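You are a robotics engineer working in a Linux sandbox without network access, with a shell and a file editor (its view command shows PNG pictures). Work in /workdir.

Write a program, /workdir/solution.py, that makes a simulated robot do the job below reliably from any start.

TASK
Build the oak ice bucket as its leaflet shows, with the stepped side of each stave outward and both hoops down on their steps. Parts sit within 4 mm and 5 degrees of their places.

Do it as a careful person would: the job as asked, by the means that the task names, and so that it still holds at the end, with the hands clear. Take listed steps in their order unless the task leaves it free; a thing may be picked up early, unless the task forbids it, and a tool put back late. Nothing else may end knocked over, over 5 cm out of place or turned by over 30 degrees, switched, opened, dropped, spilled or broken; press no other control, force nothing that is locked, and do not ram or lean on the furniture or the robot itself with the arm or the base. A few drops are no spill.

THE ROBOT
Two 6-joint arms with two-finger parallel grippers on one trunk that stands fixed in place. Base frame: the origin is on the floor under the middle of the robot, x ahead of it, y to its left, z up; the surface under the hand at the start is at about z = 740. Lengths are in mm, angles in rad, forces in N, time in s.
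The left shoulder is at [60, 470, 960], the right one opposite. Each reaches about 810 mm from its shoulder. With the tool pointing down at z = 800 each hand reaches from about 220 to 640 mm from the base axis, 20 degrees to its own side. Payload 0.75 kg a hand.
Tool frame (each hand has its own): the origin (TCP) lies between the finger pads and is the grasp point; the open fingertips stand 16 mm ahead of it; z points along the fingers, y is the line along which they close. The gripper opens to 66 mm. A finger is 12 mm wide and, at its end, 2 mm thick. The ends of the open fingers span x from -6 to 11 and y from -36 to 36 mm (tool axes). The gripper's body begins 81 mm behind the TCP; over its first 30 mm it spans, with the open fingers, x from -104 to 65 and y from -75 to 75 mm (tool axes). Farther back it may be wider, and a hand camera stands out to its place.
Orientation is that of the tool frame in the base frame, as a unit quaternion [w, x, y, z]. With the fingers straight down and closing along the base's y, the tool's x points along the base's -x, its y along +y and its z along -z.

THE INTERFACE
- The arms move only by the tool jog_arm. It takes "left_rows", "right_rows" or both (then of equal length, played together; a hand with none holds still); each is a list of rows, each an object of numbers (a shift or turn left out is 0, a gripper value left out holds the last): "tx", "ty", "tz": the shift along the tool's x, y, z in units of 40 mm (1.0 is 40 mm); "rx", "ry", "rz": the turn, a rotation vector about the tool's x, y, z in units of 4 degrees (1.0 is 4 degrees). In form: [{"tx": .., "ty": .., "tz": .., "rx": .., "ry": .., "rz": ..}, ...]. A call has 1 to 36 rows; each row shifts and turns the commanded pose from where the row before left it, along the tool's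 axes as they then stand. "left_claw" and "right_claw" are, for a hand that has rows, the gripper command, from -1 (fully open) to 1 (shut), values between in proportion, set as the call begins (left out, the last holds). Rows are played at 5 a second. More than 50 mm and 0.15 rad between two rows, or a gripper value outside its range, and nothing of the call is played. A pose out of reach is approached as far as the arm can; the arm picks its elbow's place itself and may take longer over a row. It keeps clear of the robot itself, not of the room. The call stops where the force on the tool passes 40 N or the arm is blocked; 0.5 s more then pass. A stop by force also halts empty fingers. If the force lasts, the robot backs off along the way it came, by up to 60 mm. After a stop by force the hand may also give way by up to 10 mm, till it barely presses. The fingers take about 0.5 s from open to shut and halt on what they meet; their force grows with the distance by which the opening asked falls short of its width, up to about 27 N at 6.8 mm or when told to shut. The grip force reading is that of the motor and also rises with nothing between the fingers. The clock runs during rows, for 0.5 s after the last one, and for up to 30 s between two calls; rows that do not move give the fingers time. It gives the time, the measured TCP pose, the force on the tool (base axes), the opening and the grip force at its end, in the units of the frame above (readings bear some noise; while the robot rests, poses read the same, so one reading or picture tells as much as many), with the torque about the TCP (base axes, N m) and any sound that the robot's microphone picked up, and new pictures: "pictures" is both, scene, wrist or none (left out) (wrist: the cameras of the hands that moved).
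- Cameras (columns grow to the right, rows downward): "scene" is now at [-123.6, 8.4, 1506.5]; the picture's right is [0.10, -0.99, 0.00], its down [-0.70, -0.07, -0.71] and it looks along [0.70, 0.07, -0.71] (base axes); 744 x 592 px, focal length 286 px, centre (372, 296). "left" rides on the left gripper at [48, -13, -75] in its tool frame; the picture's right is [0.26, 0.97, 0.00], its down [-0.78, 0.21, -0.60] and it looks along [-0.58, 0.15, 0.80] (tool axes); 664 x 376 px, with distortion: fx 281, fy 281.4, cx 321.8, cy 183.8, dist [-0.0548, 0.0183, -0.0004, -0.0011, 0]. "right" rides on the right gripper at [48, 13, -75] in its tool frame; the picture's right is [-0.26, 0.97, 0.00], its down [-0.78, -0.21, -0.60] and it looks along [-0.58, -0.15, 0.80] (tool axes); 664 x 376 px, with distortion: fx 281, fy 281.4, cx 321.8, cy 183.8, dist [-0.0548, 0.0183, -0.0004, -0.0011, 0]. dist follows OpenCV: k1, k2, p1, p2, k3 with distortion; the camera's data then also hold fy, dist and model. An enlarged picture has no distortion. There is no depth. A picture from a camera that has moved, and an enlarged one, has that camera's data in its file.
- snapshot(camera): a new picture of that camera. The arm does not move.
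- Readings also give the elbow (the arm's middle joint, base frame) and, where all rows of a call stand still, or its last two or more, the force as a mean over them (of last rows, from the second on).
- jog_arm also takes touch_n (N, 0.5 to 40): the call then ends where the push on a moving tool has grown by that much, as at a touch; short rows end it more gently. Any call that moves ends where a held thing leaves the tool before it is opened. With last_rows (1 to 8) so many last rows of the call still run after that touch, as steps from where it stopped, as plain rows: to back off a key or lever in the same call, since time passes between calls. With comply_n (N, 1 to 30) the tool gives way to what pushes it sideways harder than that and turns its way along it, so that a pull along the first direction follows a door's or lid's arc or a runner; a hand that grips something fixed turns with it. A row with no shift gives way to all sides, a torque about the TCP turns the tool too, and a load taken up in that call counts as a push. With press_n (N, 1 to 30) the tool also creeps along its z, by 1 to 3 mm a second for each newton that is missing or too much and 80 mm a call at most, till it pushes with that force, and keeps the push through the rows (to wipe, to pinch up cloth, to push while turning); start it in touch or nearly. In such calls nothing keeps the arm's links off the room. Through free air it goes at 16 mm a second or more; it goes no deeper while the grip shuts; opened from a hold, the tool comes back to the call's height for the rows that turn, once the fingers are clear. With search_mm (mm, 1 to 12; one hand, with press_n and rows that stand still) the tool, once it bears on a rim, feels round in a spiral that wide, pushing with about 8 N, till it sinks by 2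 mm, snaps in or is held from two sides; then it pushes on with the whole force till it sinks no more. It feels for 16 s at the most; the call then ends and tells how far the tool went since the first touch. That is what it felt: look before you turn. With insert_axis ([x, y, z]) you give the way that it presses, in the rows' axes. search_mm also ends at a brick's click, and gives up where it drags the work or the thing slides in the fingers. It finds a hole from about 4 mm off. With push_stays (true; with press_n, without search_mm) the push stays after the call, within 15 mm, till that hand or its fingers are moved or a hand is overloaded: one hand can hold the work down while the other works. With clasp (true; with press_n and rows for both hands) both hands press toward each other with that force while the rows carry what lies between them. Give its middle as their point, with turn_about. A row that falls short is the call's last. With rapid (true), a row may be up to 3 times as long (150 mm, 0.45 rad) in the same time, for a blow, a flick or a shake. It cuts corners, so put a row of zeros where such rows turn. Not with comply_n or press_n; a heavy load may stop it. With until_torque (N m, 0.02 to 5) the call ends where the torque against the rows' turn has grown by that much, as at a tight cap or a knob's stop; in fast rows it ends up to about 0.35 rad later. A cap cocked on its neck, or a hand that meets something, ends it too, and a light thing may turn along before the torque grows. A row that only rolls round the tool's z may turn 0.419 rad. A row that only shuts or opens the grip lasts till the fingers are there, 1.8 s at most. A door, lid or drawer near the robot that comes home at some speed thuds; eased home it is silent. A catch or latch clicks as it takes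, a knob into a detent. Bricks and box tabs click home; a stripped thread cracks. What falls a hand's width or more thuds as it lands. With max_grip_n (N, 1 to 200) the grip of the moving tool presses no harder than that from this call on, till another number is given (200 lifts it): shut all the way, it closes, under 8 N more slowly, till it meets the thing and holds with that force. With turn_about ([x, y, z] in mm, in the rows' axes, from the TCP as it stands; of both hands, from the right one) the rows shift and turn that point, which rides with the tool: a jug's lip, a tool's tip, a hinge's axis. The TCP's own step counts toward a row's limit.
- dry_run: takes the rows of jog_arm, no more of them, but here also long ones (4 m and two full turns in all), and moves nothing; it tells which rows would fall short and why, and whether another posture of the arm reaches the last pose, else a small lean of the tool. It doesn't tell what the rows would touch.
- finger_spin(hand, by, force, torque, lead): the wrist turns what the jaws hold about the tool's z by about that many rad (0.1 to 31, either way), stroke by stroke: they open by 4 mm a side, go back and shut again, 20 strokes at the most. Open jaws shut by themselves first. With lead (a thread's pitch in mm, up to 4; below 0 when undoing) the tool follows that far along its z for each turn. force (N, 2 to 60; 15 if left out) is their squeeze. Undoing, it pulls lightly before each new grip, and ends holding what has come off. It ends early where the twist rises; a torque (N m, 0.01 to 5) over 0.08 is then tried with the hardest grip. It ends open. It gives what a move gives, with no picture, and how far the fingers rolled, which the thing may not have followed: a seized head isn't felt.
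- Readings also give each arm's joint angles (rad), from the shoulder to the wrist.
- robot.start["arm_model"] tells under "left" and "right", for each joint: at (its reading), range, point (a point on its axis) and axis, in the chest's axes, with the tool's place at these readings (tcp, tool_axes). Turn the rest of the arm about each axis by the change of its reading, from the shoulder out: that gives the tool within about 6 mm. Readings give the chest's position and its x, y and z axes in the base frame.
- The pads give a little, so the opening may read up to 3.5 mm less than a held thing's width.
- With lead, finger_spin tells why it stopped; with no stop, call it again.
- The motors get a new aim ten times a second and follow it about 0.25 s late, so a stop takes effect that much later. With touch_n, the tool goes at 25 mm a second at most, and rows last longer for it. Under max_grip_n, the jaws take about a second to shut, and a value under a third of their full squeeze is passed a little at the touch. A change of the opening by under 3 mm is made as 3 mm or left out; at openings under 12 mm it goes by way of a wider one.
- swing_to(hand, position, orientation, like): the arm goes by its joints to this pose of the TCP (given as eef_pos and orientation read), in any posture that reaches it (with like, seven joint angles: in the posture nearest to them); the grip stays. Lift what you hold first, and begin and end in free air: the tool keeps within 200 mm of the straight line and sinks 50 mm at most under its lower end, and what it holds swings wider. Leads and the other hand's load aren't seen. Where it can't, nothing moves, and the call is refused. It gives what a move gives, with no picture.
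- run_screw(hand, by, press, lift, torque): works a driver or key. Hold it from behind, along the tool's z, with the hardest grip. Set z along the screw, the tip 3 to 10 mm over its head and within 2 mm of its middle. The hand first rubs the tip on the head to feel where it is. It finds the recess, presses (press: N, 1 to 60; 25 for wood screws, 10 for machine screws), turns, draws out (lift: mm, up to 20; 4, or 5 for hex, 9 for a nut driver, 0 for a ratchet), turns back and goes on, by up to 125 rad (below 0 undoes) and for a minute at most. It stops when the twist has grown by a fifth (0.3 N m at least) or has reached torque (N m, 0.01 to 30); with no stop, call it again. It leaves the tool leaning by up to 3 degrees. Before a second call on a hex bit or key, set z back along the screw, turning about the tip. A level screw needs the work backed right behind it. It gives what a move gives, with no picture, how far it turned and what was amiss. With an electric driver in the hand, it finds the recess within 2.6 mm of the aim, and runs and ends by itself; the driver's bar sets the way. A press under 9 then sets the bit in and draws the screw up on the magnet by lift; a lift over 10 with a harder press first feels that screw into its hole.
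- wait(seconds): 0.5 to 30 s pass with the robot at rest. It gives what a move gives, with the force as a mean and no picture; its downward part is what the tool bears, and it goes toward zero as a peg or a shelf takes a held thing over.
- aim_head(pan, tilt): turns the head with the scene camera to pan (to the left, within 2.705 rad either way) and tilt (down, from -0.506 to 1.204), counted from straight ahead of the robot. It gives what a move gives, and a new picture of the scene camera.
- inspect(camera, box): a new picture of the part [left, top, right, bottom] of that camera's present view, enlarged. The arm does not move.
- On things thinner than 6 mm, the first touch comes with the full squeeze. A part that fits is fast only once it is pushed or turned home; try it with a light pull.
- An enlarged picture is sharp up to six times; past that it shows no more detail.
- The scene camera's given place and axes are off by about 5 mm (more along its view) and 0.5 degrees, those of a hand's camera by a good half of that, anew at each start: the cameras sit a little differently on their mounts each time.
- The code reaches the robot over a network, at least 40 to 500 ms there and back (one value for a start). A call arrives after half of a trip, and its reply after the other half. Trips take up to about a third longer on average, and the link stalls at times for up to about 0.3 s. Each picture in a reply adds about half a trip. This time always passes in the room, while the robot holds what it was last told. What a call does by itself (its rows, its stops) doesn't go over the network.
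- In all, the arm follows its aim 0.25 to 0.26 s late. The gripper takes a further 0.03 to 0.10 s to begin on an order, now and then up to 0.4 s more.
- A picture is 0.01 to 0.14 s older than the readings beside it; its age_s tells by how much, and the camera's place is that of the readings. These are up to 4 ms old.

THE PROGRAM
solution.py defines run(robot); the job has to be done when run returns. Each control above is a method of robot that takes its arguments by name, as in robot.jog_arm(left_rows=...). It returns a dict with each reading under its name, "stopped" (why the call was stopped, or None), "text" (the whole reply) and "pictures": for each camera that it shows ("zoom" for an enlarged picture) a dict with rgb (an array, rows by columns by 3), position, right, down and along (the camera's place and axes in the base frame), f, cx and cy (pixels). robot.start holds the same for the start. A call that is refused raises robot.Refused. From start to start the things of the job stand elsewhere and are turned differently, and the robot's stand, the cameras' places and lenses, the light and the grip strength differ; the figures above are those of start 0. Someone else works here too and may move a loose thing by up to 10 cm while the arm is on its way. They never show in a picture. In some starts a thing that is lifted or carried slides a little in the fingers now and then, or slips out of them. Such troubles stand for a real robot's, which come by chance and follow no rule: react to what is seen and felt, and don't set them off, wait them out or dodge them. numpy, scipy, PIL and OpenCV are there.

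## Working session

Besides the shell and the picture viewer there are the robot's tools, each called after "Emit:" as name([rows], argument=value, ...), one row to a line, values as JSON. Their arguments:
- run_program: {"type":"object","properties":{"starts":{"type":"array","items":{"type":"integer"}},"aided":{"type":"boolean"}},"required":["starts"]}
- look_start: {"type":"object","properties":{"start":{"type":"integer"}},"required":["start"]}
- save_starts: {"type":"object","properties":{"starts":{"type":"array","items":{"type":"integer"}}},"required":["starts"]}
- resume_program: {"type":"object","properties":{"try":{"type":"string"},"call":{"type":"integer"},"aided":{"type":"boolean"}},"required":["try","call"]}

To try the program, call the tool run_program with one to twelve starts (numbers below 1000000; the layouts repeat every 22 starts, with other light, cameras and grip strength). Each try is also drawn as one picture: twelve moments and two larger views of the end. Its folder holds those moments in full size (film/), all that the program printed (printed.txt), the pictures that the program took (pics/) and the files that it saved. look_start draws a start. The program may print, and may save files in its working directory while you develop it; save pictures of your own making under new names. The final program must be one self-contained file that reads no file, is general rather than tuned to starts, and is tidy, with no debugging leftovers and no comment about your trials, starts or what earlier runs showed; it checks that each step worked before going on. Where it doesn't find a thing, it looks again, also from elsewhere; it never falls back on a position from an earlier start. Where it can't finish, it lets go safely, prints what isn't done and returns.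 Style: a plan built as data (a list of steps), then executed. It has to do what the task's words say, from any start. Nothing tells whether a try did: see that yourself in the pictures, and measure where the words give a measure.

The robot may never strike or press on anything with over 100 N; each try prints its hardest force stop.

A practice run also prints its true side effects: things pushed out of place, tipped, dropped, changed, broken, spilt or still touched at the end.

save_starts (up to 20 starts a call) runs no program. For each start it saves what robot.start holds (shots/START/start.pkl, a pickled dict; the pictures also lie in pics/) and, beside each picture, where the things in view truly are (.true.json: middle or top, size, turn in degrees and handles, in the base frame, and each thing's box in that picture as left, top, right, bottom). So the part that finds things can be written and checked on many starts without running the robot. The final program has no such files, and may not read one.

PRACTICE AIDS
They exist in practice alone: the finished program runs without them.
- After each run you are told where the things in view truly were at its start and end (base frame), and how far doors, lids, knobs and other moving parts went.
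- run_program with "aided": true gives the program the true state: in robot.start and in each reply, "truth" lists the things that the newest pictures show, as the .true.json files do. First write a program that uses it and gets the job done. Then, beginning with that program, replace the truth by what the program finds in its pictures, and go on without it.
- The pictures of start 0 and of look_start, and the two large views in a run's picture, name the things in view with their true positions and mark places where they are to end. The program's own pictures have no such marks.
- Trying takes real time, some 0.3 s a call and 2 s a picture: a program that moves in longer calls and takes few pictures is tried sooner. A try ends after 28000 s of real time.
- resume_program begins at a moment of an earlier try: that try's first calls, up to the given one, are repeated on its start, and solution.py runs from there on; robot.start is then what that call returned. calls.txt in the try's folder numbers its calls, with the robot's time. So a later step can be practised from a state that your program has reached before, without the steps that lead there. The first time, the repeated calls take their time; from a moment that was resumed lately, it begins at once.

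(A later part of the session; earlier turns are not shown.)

View /workdir/pics/a.png

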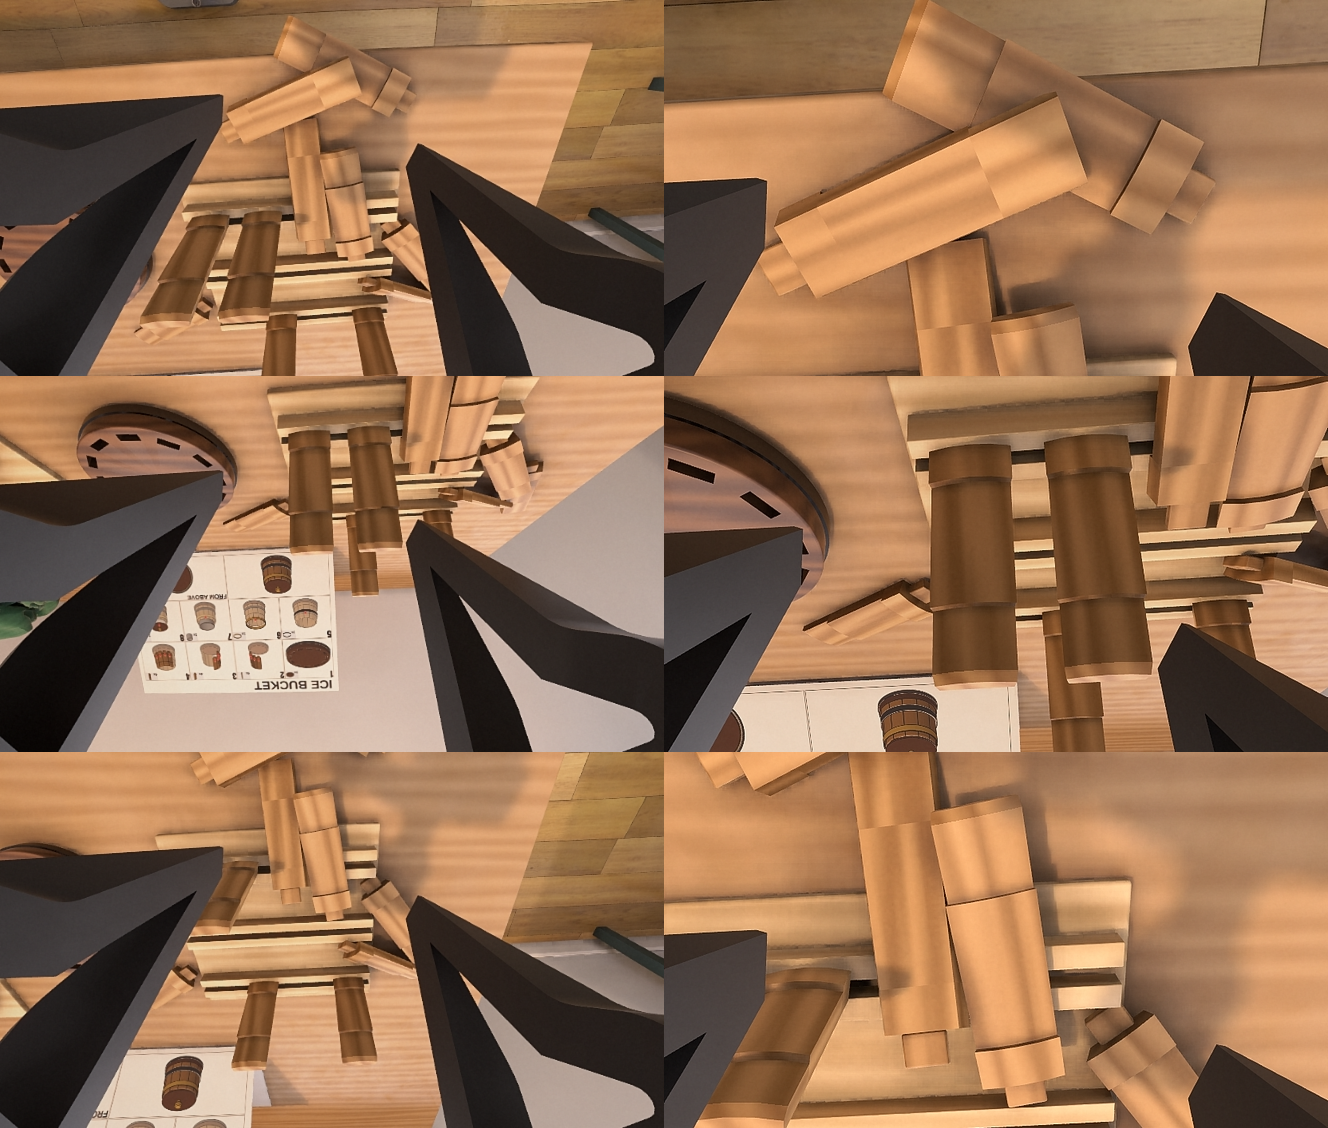

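```bash
cd /workdir; cat > dev/kin.py <<'EOF'
import numpy as np, cv2
from scipy.spatial.transform import Rotation as Rot
np.set_printoptions(precision=2,suppress=True,linewidth=200)
def rot(v): return cv2.Rodrigues(np.asarray(v,float))[0]
def rotvec(R): return Rot.from_matrix(R).as_rotvec()
def frame(R=None,p=(0,0,0)):
    T=np.eye(4); T[:3,3]=p
    if R is not None: T[:3,:3]=R
    return T
def inv(T): return frame(T[:3,:3].T,-T[:3,:3].T@T[:3,3])
def unit(v): v=np.asarray(v,float); return v/np.linalg.norm(v)
def tf(T,P): return np.asarray(P,float)@T[:3,:3].T+T[:3,3]
Rx=lambda a: rot([a,0,0]); Ry=lambda a: rot([0,a,0]); Rz=lambda a: rot([0,0,a])
SIDE={'left':1,'right':-1}
UP=np.hypot(60,300); BEND=np.arctan2(60,300); FORE=300.; HAND=200.
LO=np.array([-3.05,-1.81,0.035,-3.05,-1.83,-3.05]); HI=np.array([3.05,1.22,3.10,3.05,2.19,3.05])
def fk(h,q,links=False):
    s=SIDE[h]; S=np.array([60,470*s,960.])
    R1=Rz(-s*q[0]); R2=R1@Ry(q[1]); E=S+R2@[60,0,300]; R3=R2@Ry(q[2]-np.pi/2); W=E+R3@[FORE,0,0]
    R4=R3@Rx(-s*q[3]); R5=R4@Ry(q[4]); R6=R5@Rx(-s*q[5])
    R=R6@np.array([[0,0,1],[0,1,0],[-1,0,0.]]).T.T
    R=np.c_[-R6[:,2],R6[:,1],R6[:,0]]
    T=frame(R,W+HAND*R[:,2])
    if links: return T,np.array([S,S,E,W,W,W]),np.array([-s*R1[:,2],R1[:,1],R1[:,1],-s*R3[:,0],R4[:,1],-s*R5[:,0]])
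    return T
def ik(h,T):
    s=SIDE[h]; d=T[:3,3]-HAND*T[:3,2]-[60,470*s,960.]
    D=np.linalg.norm(d)
    if D>UP+FORE-1: return []
    a=np.arctan2(d[1],d[0]); el=np.arctan2(d[2],np.hypot(d[0],d[1]))
    q2=np.pi/2-el-np.arccos(np.clip((UP**2+D*D-FORE**2)/(2*UP*D),-1,1))-BEND
    q3=np.arccos(np.clip((D*D-UP**2-FORE**2)/(2*UP*FORE),-1,1))+BEND
    M=(Rz(a)@Ry(q2+q3-np.pi/2)).T@np.c_[T[:3,2],T[:3,1],-T[:3,0]]
    out=[]
    for g in (1,-1):
        q5=g*np.arccos(np.clip(M[0,0],-1,1)); q4=np.arctan2(g*M[1,0],-g*M[2,0]); q6=np.arctan2(g*M[0,1],g*M[0,2])
        q=np.array([-s*a,q2,q3,-s*q4,q5,-s*q6])
        if (q>LO).all() and (q<HI).all(): out.append(q)
    return out
def pose(r,h):
    q=r[h+"_orientation"]; return frame(Rot.from_quat([q[1],q[2],q[3],q[0]]).as_matrix(),r[h+"_eef_pos"])
def joints(r,h): return np.delete(np.array(r[h+'_joint angles']),2)
def row(A,B):
    D=inv(A)@B; t=D[:3,3]/40; w=rotvec(D[:3,:3])/np.radians(4)
    return dict(zip(('tx','ty','tz','rx','ry','rz'),map(float,np.r_[t,w])))
def line(A,B,step=35,rstep=0.12,n=None):
    rv=rotvec(A[:3,:3].T@B[:3,:3]); d=B[:3,3]-A[:3,3]
    n=n or max(1,int(np.ceil(max(np.linalg.norm(d)/step,np.linalg.norm(rv)/rstep))))
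    return [frame(A[:3,:3]@rot(rv*i/n),A[:3,3]+d*i/n) for i in range(1,n+1)]
def mount(h):
    s=SIDE[h]; a=unit([-0.5797,0.1504*s,0.8008]); rt=np.array([0.2588*s,0.9659,0]); rt=unit(rt-a*(a@rt))
    return frame(np.c_[rt,np.cross(a,rt),a],[48,-13*s,-75])
def cam_pose(p):
    R=np.c_[p['right'],p['down'],p['along']]; U,_,V=np.linalg.svd(R); return frame(U@V,p['position'])
def project(p,P,C=None):
    C=cam_pose(p) if C is None else C
    X=tf(inv(C),P); u=X[...,:2]/X[...,2:]
    if 'dist' in p:
        k1,k2,p1,p2,_=p['dist']; x,y=u[...,0],u[...,1]; r=x*x+y*y; g=1+k1*r+k2*r*r
        u=np.stack([x*g+2*p1*x*y+p2*(r+2*x*x),y*g+p1*(r+2*y*y)+2*p2*x*y],-1)
    return u*[p['f'],p.get('fy',p['f'])]+[p['cx'],p['cy']]
def aim(h,eye,target,down,up_deg=14):
    z=unit(np.asarray(target,float)-eye); y=np.asarray(down,float); y=unit(y-z*(y@z))
    return frame(np.c_[np.cross(y,z),y,z]@Rx(-np.radians(up_deg)),eye)@inv(mount(h))
class Bot:
    def __init__(s,robot):
        s.robot=robot; s.r=robot.start; s.cmd={h:pose(s.r,h) for h in SIDE}; s.log=[]
    def play(s,paths,**kw):
        n=max(len(p) for p in paths.values())
        for i in range(0,n,36):
            a={}
            for h,p in paths.items():
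                p=(list(p)+[p[-1]]*n)[:n][i:i+36]; a[h+'_rows']=[row(A,B) for A,B in zip([s.cmd[h]]+p,p)]; s.cmd[h]=p[-1]
            s.r=s.robot.jog_arm(**a,**kw)
            if s.r['stopped']:
                print('STOP',s.r['stopped'])
                for h in paths: s.cmd[h]=pose(s.r,h)
                break
        return s.r
    def go(s,step=35,kw={},**t): return s.play({h:line(s.cmd[h],T,step) for h,T in t.items()},**kw)
    def jpath(s,h,T):
        q0=min(ik(h,s.cmd[h]),key=lambda q:np.abs(q-joints(s.r,h)).sum()); q1=min(ik(h,T),key=lambda q:np.abs(q-q0).sum()) if T.ndim==2 else T
        n=1
        while True:
            P=[fk(h,q0+(q1-q0)*i/n) for i in range(n+1)]
            if np.abs(q1-q0).max()/n<0.2 and all(np.linalg.norm(A[:3,3]-B[:3,3])<45 and np.linalg.norm(rotvec(A[:3,:3].T@B[:3,:3]))<0.14 for A,B in zip(P,P[1:])): return P[1:]
            n+=1
    def swing(s,kw={},**t): return s.play({h:s.jpath(h,T) for h,T in t.items()},**kw)
    def zoom(s,cam,box,**tag):
        r=s.robot.inspect(camera=cam,box=[int(b) for b in box]); p=r['pictures']['zoom']
        s.log.append(dict(cam=cam,pic=p,r={k:v for k,v in s.r.items() if k not in('pictures','text')},cmd=dict(s.cmd),truth=r.get('truth'),**tag)); return p
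EOF
cd dev; python3 -c "
from kin import *
import pickle
for st in (0,5):
  s=pickle.load(open(f'../shots/{st}/start.pkl','rb'))
  for h in SIDE:
    q=np.delete(s['arm_model'][h]['at'],2); T=fk(h,q); print(T[:3,3],s[h+'_eef_pos'],rotvec(T[:3,:3].T@pose(s,h)[:3,:3])*57, ik(h,T)[0]-q)
    M=inv(T)@cam_pose(s['pictures'][h]); print(M[:3,3], rotvec(M[:3,:3].T@mount(h)[:3,:3])*57, s['pictures'][h]['f'],s['pictures']['scene']['f'],s['pictures']['scene']['rgb'].shape,s['chest position'],s['pictures']['scene']['position'])
q=np.array([0.466, 0.199, 1.808, 0.103, 1.339, 0.168]);print(fk('left',q)[:3,3],ik('left',fk('left',q)))
q=np.array([0.874, 0.066, 2.087, -0.597, 0.745, 1.016]);print(fk('left',q)[:3,3],ik('left',fk('left',q)))
for st in range(20):
  s=pickle.load(open(f'../shots/{st}/start.pkl','rb')); print(st,s['pictures']['left']['f'],s['pictures']['right']['f'],s['pictures']['scene']['f'],s['chest position'][2],(inv(pose(s,'left'))@cam_pose(s['pictures']['left']))[:3,3],end='|')
"
```

```text
[377.92 251.62 984.39] [377.7, 251.9, 984.7] [ 0.07 -0.1   0.03] [ 0.  0. -0. -0.  0.  0.]
[ 50.6  -12.51 -74.14] [-0.06 -0.13 -0.08] 281.0 286.0 (592, 744, 3) [-0.0, -0.2, 960.1] [-123.6    8.4 1506.5]
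[ 341.8   -84.56 1033.96] [341.6, -85.0, 1034.4] [ 0.04 -0.09 -0.  ] [ 0. -0.  0. -0. -0. -0.]
[ 48.71  12.29 -75.48] [-0.06  0.23  0.09] 281.0 286.0 (592, 744, 3) [-0.0, -0.2, 960.1] [-123.6    8.4 1506.5]
[ 327.82  259.57 1080.54] [327.7, 260.0, 1080.7] [-0.   -0.01 -0.07] [ 0. -0.  0. -0.  0.  0.]
[ 50.58 -12.39 -74.18] [-0.04 -0.19 -0.09] 281.0 335.7 (592, 744, 3) [-0.1, 0.0, 960.0] [-131.9   -2.6 1493.9]
[ 344.39  -75.8  1010.66] [344.2, -76.0, 1011.1] [-0.04 -0.13 -0.02] [ 0. -0. -0.  0.  0.  0.]
[ 48.72  12.36 -75.43] [-0.05  0.15  0.06] 281.0 335.7 (592, 744, 3) [-0.1, 0.0, 960.0] [-131.9   -2.6 1493.9]
[363.57 294.92 920.57] [array([0.47, 0.2 , 1.81, 0.1 , 1.34, 0.17]), array([ 0.47,  0.2 ,  1.81, -3.04, -1.34, -2.97])]
[369.62 218.78 915.92] [array([ 0.87,  0.07,  2.09, -0.6 ,  0.75,  1.02]), array([ 0.87,  0.07,  2.09,  2.54, -0.75, -2.13])]
0 281.0 281.0 286.0 960.1 [ 50.24 -12.91 -73.91]|1 281.0 281.0 334.2 960.0 [ 50.34 -12.9  -73.75]|2 281.0 281.0 313.8 960.0 [ 50.24 -12.9  -74.31]|3 281.0 281.0 282.4 960.0 [ 50.59 -12.76 -73.98]|4 281.0 281.0 293.3 959.9 [ 50.34 -12.9  -74.11]|5 281.0 281.0 335.7 960.0 [ 50.47 -12.76 -74.03]|6 281.0 281.0 370.2 960.0 [ 50.29 -12.91 -74.06]|7 281.0 281.0 356.3 960.2 [ 50.22 -13.   -74.26]|8 281.0 281.0 342.9 959.9 [ 50.29 -12.66 -73.83]|9 281.0 281.0 349.8 960.1 [ 50.16 -12.71 -73.81]|10 281.0 281.0 335.7 960.0 [ 50.56 -12.76 -73.73]|11 281.0 281.0 366.6 960.1 [ 50.27 -12.7  -74.11]|12 281.0 281.0 326.3 960.0 [ 50.21 -12.81 -73.61]|13 281.0 281.0 358.6 960.0 [ 50.06 -12.66 -73.78]|14 281.0 281.0 368.1 960.1 [ 50.76 -12.92 -73.56]|15 281.0 281.0 341.7 959.8 [ 50.51 -12.91 -73.91]|16 281.0 281.0 290.2 959.9 [ 50.29 -12.96 -73.79]|17 281.0 281.0 288.1 959.9 [ 51.62 -13.22 -72.59]|18 281.0 281.0 370.3 960.0 [ 50.33 -13.01 -73.76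]|19 281.0 281.0 325.2 960.0 [ 50.64 -13.   -73.75]|
```

```bash
cd /workdir; cat > solution.py <<'EOF'
import sys,pickle,time; sys.path.insert(0,'/workdir/dev')
from kin import *
def boxof(p,P,pad=0):
    u=project(p,P); H,W=p['rgb'].shape[:2]; a=u.min(0)-pad; b=u.max(0)+pad
    return [max(0,a[0]),max(0,a[1]),min(W,b[0]),min(H,b[1])]
def cube(c,r,z0,z1): return np.array([[c[0]+r*np.cos(a),c[1]+r*np.sin(a),z] for a in np.arange(8)*np.pi/4 for z in (z0,z1)])
def run(robot):
    b=Bot(robot); t0=time.time(); rng=np.random.default_rng(int(robot.start['left_eef_pos'][0]*10))
    down=np.diag([-1.,1,-1])
    b.swing(left=frame(down,[300,520,1100]),right=frame(down,[300,-560,1100]))
    r=robot.aim_head(pan=0.1,tilt=0.8); sc=r['pictures']['scene']; T=r['truth']
    b.log.append(dict(cam='scene',pic=sc,truth=T,tag='wide'))
    c=[np.array(t['centre']) for t in T if t['name']=='bucket bottom'][0]
    b.zoom('scene',boxof(sc,cube(c,110,740,770)),tag='bottom')
    b.zoom('scene',boxof(sc,cube([c[0]-20,c[1]-290,0],230,740,800)),tag='tray')
    pc=np.array([480,c[1]+240,760])
    b.zoom('scene',boxof(sc,cube(pc,290,740,790)),tag='pile')
    st=[np.array(t['centre']) for t in T if t['name']=='oak stave' and t['tilt']>40]
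    Cam={h:None for h in SIDE}
    def look(h,target,dist,tag,rad,lean=None):
        S=np.array([60,470*SIDE[h]]); az=np.arctan2(*(target[:2]-S)[::-1])
        for k in range(300):
            l=rng.uniform(0,0.25+k*0.004) if lean is None else rng.uniform(*lean)+k*0.002; a=az+rng.uniform(-1,1)
            eye=target+dist*np.array([-np.sin(l)*np.cos(a),-np.sin(l)*np.sin(a),np.cos(l)])
            a2=az+rng.uniform(-1,1)*(0.7 if lean is None else 2.0)
            P=aim(h,eye,target,[np.cos(a2),np.sin(a2),0],17); qs=[q for q in ik(h,P) if abs(q[3])<1.6 and q[2]>0.5 and q[4]>0.3]
            if qs and P[2,3]>915 and P[0,3]<620: break
        else: print('none',h,tag); return
        b.swing(**{h:P})
        b.zoom(h,[322-rad,0,322+rad,2*rad*376/664],tag=tag,target=target)
    for i in rng.permutation(len(st))[:3]: look('left',st[i],rng.uniform(240,290),'stave',170)
    for h in SIDE:
        for i in range(3): look(h,c+[0,0,13],rng.uniform(240,300),'cal',170,(0.1,0.6))
        b.swing(**{h:frame(down,[300,540*SIDE[h],1100])})
    pickle.dump(b.log,open('log.pkl','wb')); print(time.time()-t0)
EOF
```

```text
(no output)
```

Emit:
run_program(starts=[0,1,2,3], aided=true)

```text
start 0: the program ran to its end; ended at 45 s after 25 calls; force stops 0; side effects: none; picture: runs/005_start0/film.png
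truly, at the start (base frame, mm): bucket bottom middle [526.0, 29.0, 753.0], turned -96.0 degrees; oak stave middle [479.0, 325.0, 771.0], turned 98.0 degrees; oak stave middle [553.0, 405.0, 760.0], turned -53.0 degrees; oak stave middle [482.0, 243.0, 812.0], turned -90.0 degrees; oak stave middle [482.0, 192.0, 812.0], turned -90.0 degrees; oak stave middle [611.0, 456.0, 746.0], turned 112.0 degrees; oak stave middle [609.0, 392.0, 762.0], turned -36.0 degrees; oak stave middle [356.0, 330.0, 747.0], turned 152.0 degrees; oak stave middle [379.0, 274.0, 751.0], turned -160.0 degrees; oak stave middle [633.0, 348.0, 812.0], turned -90.0 degrees; oak stave middle [454.0, 288.0, 762.0], turned -86.0 degrees; oak stave middle [632.0, 244.0, 812.0], turned -90.0 degrees; oak stave middle [650.0, 97.0, 747.0], turned -149.0 degrees; black hoop middle [608.0, -189.0, 757.0], turned -91.0 degrees; brass hoop middle [452.0, -347.0, 757.0], turned -91.0 degrees; steel liner middle [614.0, -354.0, 802.0], turned -91.0 degrees
truly, at the end (base frame, mm): bucket bottom middle [526.0, 29.0, 753.0], turned -96.0 degrees; oak stave middle [479.0, 325.0, 771.0], turned 98.0 degrees; oak stave middle [553.0, 405.0, 760.0], turned -53.0 degrees; oak stave middle [482.0, 243.0, 812.0], turned -90.0 degrees; oak stave middle [482.0, 192.0, 812.0], turned -90.0 degrees; oak stave middle [611.0, 456.0, 746.0], turned 112.0 degrees; oak stave middle [609.0, 392.0, 762.0], turned -36.0 degrees; oak stave middle [356.0, 330.0, 747.0], turned 152.0 degrees; oak stave middle [379.0, 274.0, 751.0], turned -160.0 degrees; oak stave middle [633.0, 348.0, 812.0], turned -90.0 degrees; oak stave middle [454.0, 288.0, 762.0], turned -86.0 degrees; oak stave middle [632.0, 244.0, 812.0], turned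 -90.0 degrees; oak stave middle [650.0, 97.0, 747.0], turned -149.0 degrees; black hoop middle [608.0, -189.0, 757.0], turned -91.0 degrees; brass hoop middle [452.0, -347.0, 757.0], turned -91.0 degrees; steel liner middle [614.0, -354.0, 802.0], turned -91.0 degrees
38.26114559173584

start 1: the program ran to its end; ended at 42 s after 25 calls; force stops 0; side effects: none; picture: runs/005_start1/film.png
truly, at the start (base frame, mm): bucket bottom middle [555.0, 77.0, 753.0], turned -80.0 degrees; oak stave middle [452.0, 347.0, 768.0], turned -143.0 degrees; oak stave middle [544.0, 420.0, 753.0], turned -178.0 degrees; oak stave middle [391.0, 274.0, 760.0], turned 96.0 degrees; oak stave middle [505.0, 421.0, 768.0], turned 120.0 degrees; oak stave middle [376.0, 417.0, 752.0], turned 147.0 degrees; oak stave middle [304.0, 482.0, 747.0], turned 93.0 degrees; oak stave middle [489.0, 287.0, 770.0], turned 176.0 degrees; oak stave middle [577.0, 242.0, 768.0], turned -102.0 degrees; oak stave middle [695.0, 407.0, 756.0], turned -97.0 degrees; oak stave middle [582.0, 347.0, 812.0], turned -89.0 degrees; oak stave middle [595.0, 307.0, 769.0], turned 78.0 degrees; oak stave middle [528.0, 321.0, 770.0], turned 25.0 degrees; black hoop middle [599.0, -120.0, 757.0], turned -173.0 degrees; brass hoop middle [365.0, -289.0, 757.0], turned 81.0 degrees; steel liner middle [596.0, -304.0, 802.0], turned -90.0 degrees
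truly, at the end (base frame, mm): bucket bottom middle [555.0, 77.0, 753.0], turned -80.0 degrees; oak stave middle [452.0, 347.0, 768.0], turned -143.0 degrees; oak stave middle [544.0, 420.0, 753.0], turned -178.0 degrees; oak stave middle [391.0, 274.0, 760.0], turned 96.0 degrees; oak stave middle [505.0, 421.0, 768.0], turned 120.0 degrees; oak stave middle [376.0, 417.0, 752.0], turned 147.0 degrees; oak stave middle [304.0, 482.0, 747.0], turned 93.0 degrees; oak stave middle [489.0, 287.0, 770.0], turned 176.0 degrees; oak stave middle [577.0, 242.0, 768.0], turned -102.0 degrees; oak stave middle [695.0, 407.0, 756.0], turned -97.0 degrees; oak stave middle [582.0, 347.0, 812.0], turned -89.0 degrees; oak stave middle [595.0, 307.0, 769.0], turned 78.0 degrees; oak stave middle [528.0, 321.0, 770.0], turned 25.0 degrees; black hoop middle [599.0, -120.0, 757.0], turned -173.0 degrees; brass hoop middle [365.0, -289.0, 757.0], turned 81.0 degrees; steel liner middle [596.0, -304.0, 802.0], turned -90.0 degrees
36.33613967895508

start 2: the program ran to its end; ended at 44 s after 25 calls; force stops 0; side effects: none; picture: runs/005_start2/film.png
truly, at the start (base frame, mm): bucket bottom middle [439.0, 112.0, 753.0], turned 51.0 degrees; oak stave middle [555.0, 502.0, 756.0], turned -81.0 degrees; oak stave middle [307.0, 225.0, 756.0], turned 139.0 degrees; oak stave middle [635.0, 252.0, 767.0], turned 87.0 degrees; oak stave middle [460.0, 431.0, 775.0], turned -110.0 degrees; oak stave middle [451.0, 376.0, 771.0], turned -62.0 degrees; oak stave middle [332.0, 341.0, 748.0], turned 178.0 degrees; oak stave middle [469.0, 304.0, 773.0], turned 95.0 degrees; oak stave middle [555.0, 303.0, 771.0], turned -101.0 degrees; oak stave middle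 [345.0, 400.0, 765.0], turned 88.0 degrees; oak stave middle [533.0, 396.0, 812.0], turned -90.0 degrees; oak stave middle [533.0, 345.0, 812.0], turned -89.0 degrees; oak stave middle [333.0, 484.0, 746.0], turned 165.0 degrees; black hoop middle [537.0, -90.0, 757.0], turned -90.0 degrees; brass hoop middle [327.0, -257.0, 757.0], turned -172.0 degrees; steel liner middle [545.0, -255.0, 802.0], turned -90.0 degrees
truly, at the end (base frame, mm): bucket bottom middle [439.0, 112.0, 753.0], turned 51.0 degrees; oak stave middle [555.0, 502.0, 756.0], turned -81.0 degrees; oak stave middle [307.0, 225.0, 756.0], turned 139.0 degrees; oak stave middle [635.0, 252.0, 767.0], turned 87.0 degrees; oak stave middle [460.0, 431.0, 775.0], turned -110.0 degrees; oak stave middle [451.0, 376.0, 771.0], turned -62.0 degrees; oak stave middle [332.0, 341.0, 748.0], turned 178.0 degrees; oak stave middle [469.0, 304.0, 773.0], turned 95.0 degrees; oak stave middle [555.0, 303.0, 771.0], turned -101.0 degrees; oak stave middle [345.0, 400.0, 765.0], turned 88.0 degrees; oak stave middle [533.0, 396.0, 812.0], turned -90.0 degrees; oak stave middle [533.0, 345.0, 812.0], turned -89.0 degrees; oak stave middle [333.0, 484.0, 746.0], turned 165.0 degrees; black hoop middle [537.0, -90.0, 757.0], turned -90.0 degrees; brass hoop middle [327.0, -257.0, 757.0], turned -172.0 degrees; steel liner middle [545.0, -255.0, 802.0], turned -90.0 degrees
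37.921637535095215

start 3: the program ran to its end; ended at 41 s after 23 calls; force stops 0; side effects: none; picture: runs/005_start3/film.png
truly, at the start (base frame, mm): bucket bottom middle [520.0, -19.0, 753.0], turned -8.0 degrees; oak stave middle [336.0, 327.0, 750.0], turned 142.0 degrees; oak stave middle [460.0, 373.0, 747.0], turned -59.0 degrees; oak stave middle [464.0, 181.0, 779.0], turned -88.0 degrees; oak stave middle [277.0, 199.0, 746.0], turned -108.0 degrees; oak stave middle [458.0, 298.0, 812.0], turned -91.0 degrees; oak stave middle [526.0, 114.0, 769.0], turned 170.0 degrees; oak stave middle [402.0, 45.0, 746.0], turned 24.0 degrees; oak stave middle [420.0, 311.0, 760.0], turned 7.0 degrees; oak stave middle [502.0, 309.0, 752.0], turned -3.0 degrees; oak stave middle [532.0, 194.0, 779.0], turned -112.0 degrees; oak stave middle [343.0, 217.0, 757.0], turned 30.0 degrees; oak stave middle [448.0, 155.0, 771.0], turned 89.0 degrees; black hoop middle [548.0, -243.0, 757.0], turned -92.0 degrees; brass hoop middle [390.0, -398.0, 757.0], turned -92.0 degrees; steel liner middle [551.0, -408.0, 802.0], turned -92.0 degrees
truly, at the end (base frame, mm): bucket bottom middle [520.0, -19.0, 753.0], turned -8.0 degrees; oak stave middle [336.0, 327.0, 750.0], turned 142.0 degrees; oak stave middle [460.0, 373.0, 747.0], turned -59.0 degrees; oak stave middle [464.0, 181.0, 779.0], turned -88.0 degrees; oak stave middle [277.0, 199.0, 746.0], turned -108.0 degrees; oak stave middle [458.0, 298.0, 812.0], turned -91.0 degrees; oak stave middle [526.0, 114.0, 769.0], turned 170.0 degrees; oak stave middle [402.0, 45.0, 746.0], turned 24.0 degrees; oak stave middle [420.0, 311.0, 760.0], turned 7.0 degrees; oak stave middle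 [502.0, 309.0, 752.0], turned -3.0 degrees; oak stave middle [532.0, 194.0, 779.0], turned -112.0 degrees; oak stave middle [343.0, 217.0, 757.0], turned 30.0 degrees; oak stave middle [448.0, 155.0, 771.0], turned 89.0 degrees; black hoop middle [548.0, -243.0, 757.0], turned -92.0 degrees; brass hoop middle [390.0, -398.0, 757.0], turned -92.0 degrees; steel liner middle [551.0, -408.0, 802.0], turned -92.0 degrees
none left stave
35.81574106216431
```

```bash
cd /workdir; ls runs; tail -n 3 runs/00[5-8]*/printed.txt
```

```text
002_start1
003_start0
004_start0
005_start0
005_start1
005_start2
005_start3
==> runs/005_start0/printed.txt <==
38.26114559173584

==> runs/005_start1/printed.txt <==
36.33613967895508

==> runs/005_start2/printed.txt <==
37.921637535095215

==> runs/005_start3/printed.txt <==
none left stave
35.81574106216431
```

```bash
cd /workdir/dev; cat > show.py <<'EOF'
import cv2,numpy as np
def sheet(ims,cols,name='/workdir/pics/a.png',scale=1.0):
    H=max(i.shape[0] for i in ims); W=max(i.shape[1] for i in ims)
    rows=-(-len(ims)//cols); S=np.zeros((rows*H,cols*W,3),np.uint8)
    for k,i in enumerate(ims):
        if i.ndim==2: i=np.dstack([i]*3)
        S[k//cols*H:k//cols*H+i.shape[0],k%cols*W:k%cols*W+i.shape[1]]=i[:,:,::-1]
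    if scale!=1: S=cv2.resize(S,None,fx=scale,fy=scale,interpolation=cv2.INTER_AREA if scale<1 else cv2.INTER_CUBIC)
    cv2.imwrite(name,S)
EOF
python3 -c "
from show import *
import pickle
L=pickle.load(open('../runs/005_start1/log.pkl','rb'))
print([(l['tag'],l['pic']['rgb'].shape,l['pic']['f']) for l in L])
sheet([L[3]['pic']['rgb'],L[1]['pic']['rgb'],L[4]['pic']['rgb'],L[7]['pic']['rgb']],2)
"
```

```text
[('wide', (592, 744, 3), 334.2), ('bottom', (592, 744, 3), 3243.4), ('tray', (592, 744, 3), 1454.8), ('pile', (592, 744, 3), 1177.7), ('stave', (377, 664, 3), 530.8), ('stave', (377, 664, 3), 530.8), ('stave', (377, 664, 3), 530.8), ('cal', (377, 664, 3), 530.8), ('cal', (377, 664, 3), 530.8), ('cal', (377, 664, 3), 530.8), ('cal', (377, 664, 3), 530.8), ('cal', (377, 664, 3), 530.8), ('cal', (377, 664, 3), 530.8)]
```

View /workdir/pics/a.png

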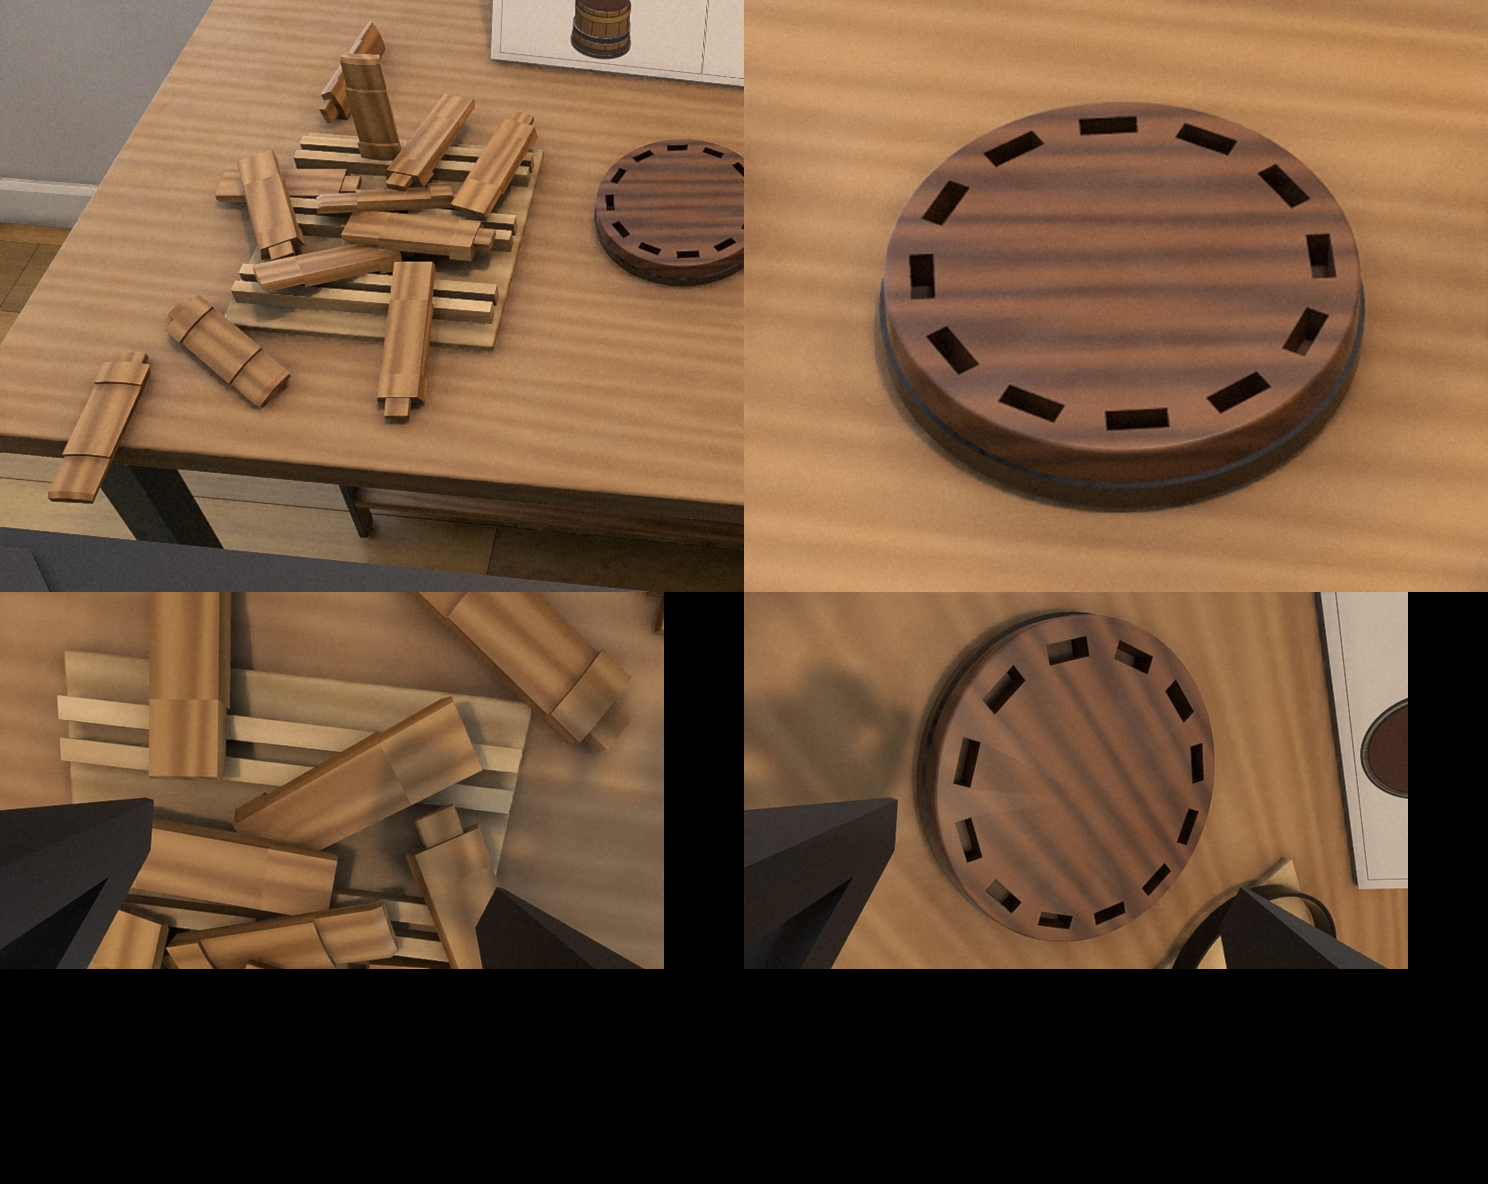

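```bash
cd /workdir/dev; cat > edge0.py <<'EOF'
from show import *
import pickle,time
K=16
def kern(a,sn=0.9,sw=2.0,st=3.2,r=8):
    y,x=np.mgrid[-r:r+1,-r:r+1]; n=x*np.cos(a)+y*np.sin(a); t=-x*np.sin(a)+y*np.cos(a)
    def d(s):
        k=n*np.exp(-n*n/2/s/s-t*t/2/st/st); return k/(k*n).sum()
    k=d(sn)-d(sw); return (k/(k*(n>0)).sum()).astype(np.float32)
def emap(rgb):
    g=np.log(rgb.astype(np.float32)@np.float32([.35,.5,.15])+25)
    R=np.abs([cv2.filter2D(g,-1,kern(k*np.pi/K)) for k in range(K)]); return R
if __name__=='__main__':
  out=[]
  for s,i in ((1,3),(2,3),(1,4),(0,5)):
    L=pickle.load(open(f'../runs/005_start{s}/log.pkl','rb'))
    t=time.time(); R=emap(L[i]['pic']['rgb']); n=np.median(R)*1.5; print(time.time()-t,n)
    M=R.max(0); out.append((255*M*M/(M*M+(5*n)**2)).astype(np.uint8))
  sheet(out,2); im=cv2.imread('/workdir/pics/a.png'); cv2.imwrite('/workdir/pics/a.png',im[:970])
EOF
python3 edge0.py
```

```text
0.3739912509918213 0.016808845
0.32093143463134766 0.00870109
0.17187190055847168 0.013300927
0.15991735458374023 0.005798881
```

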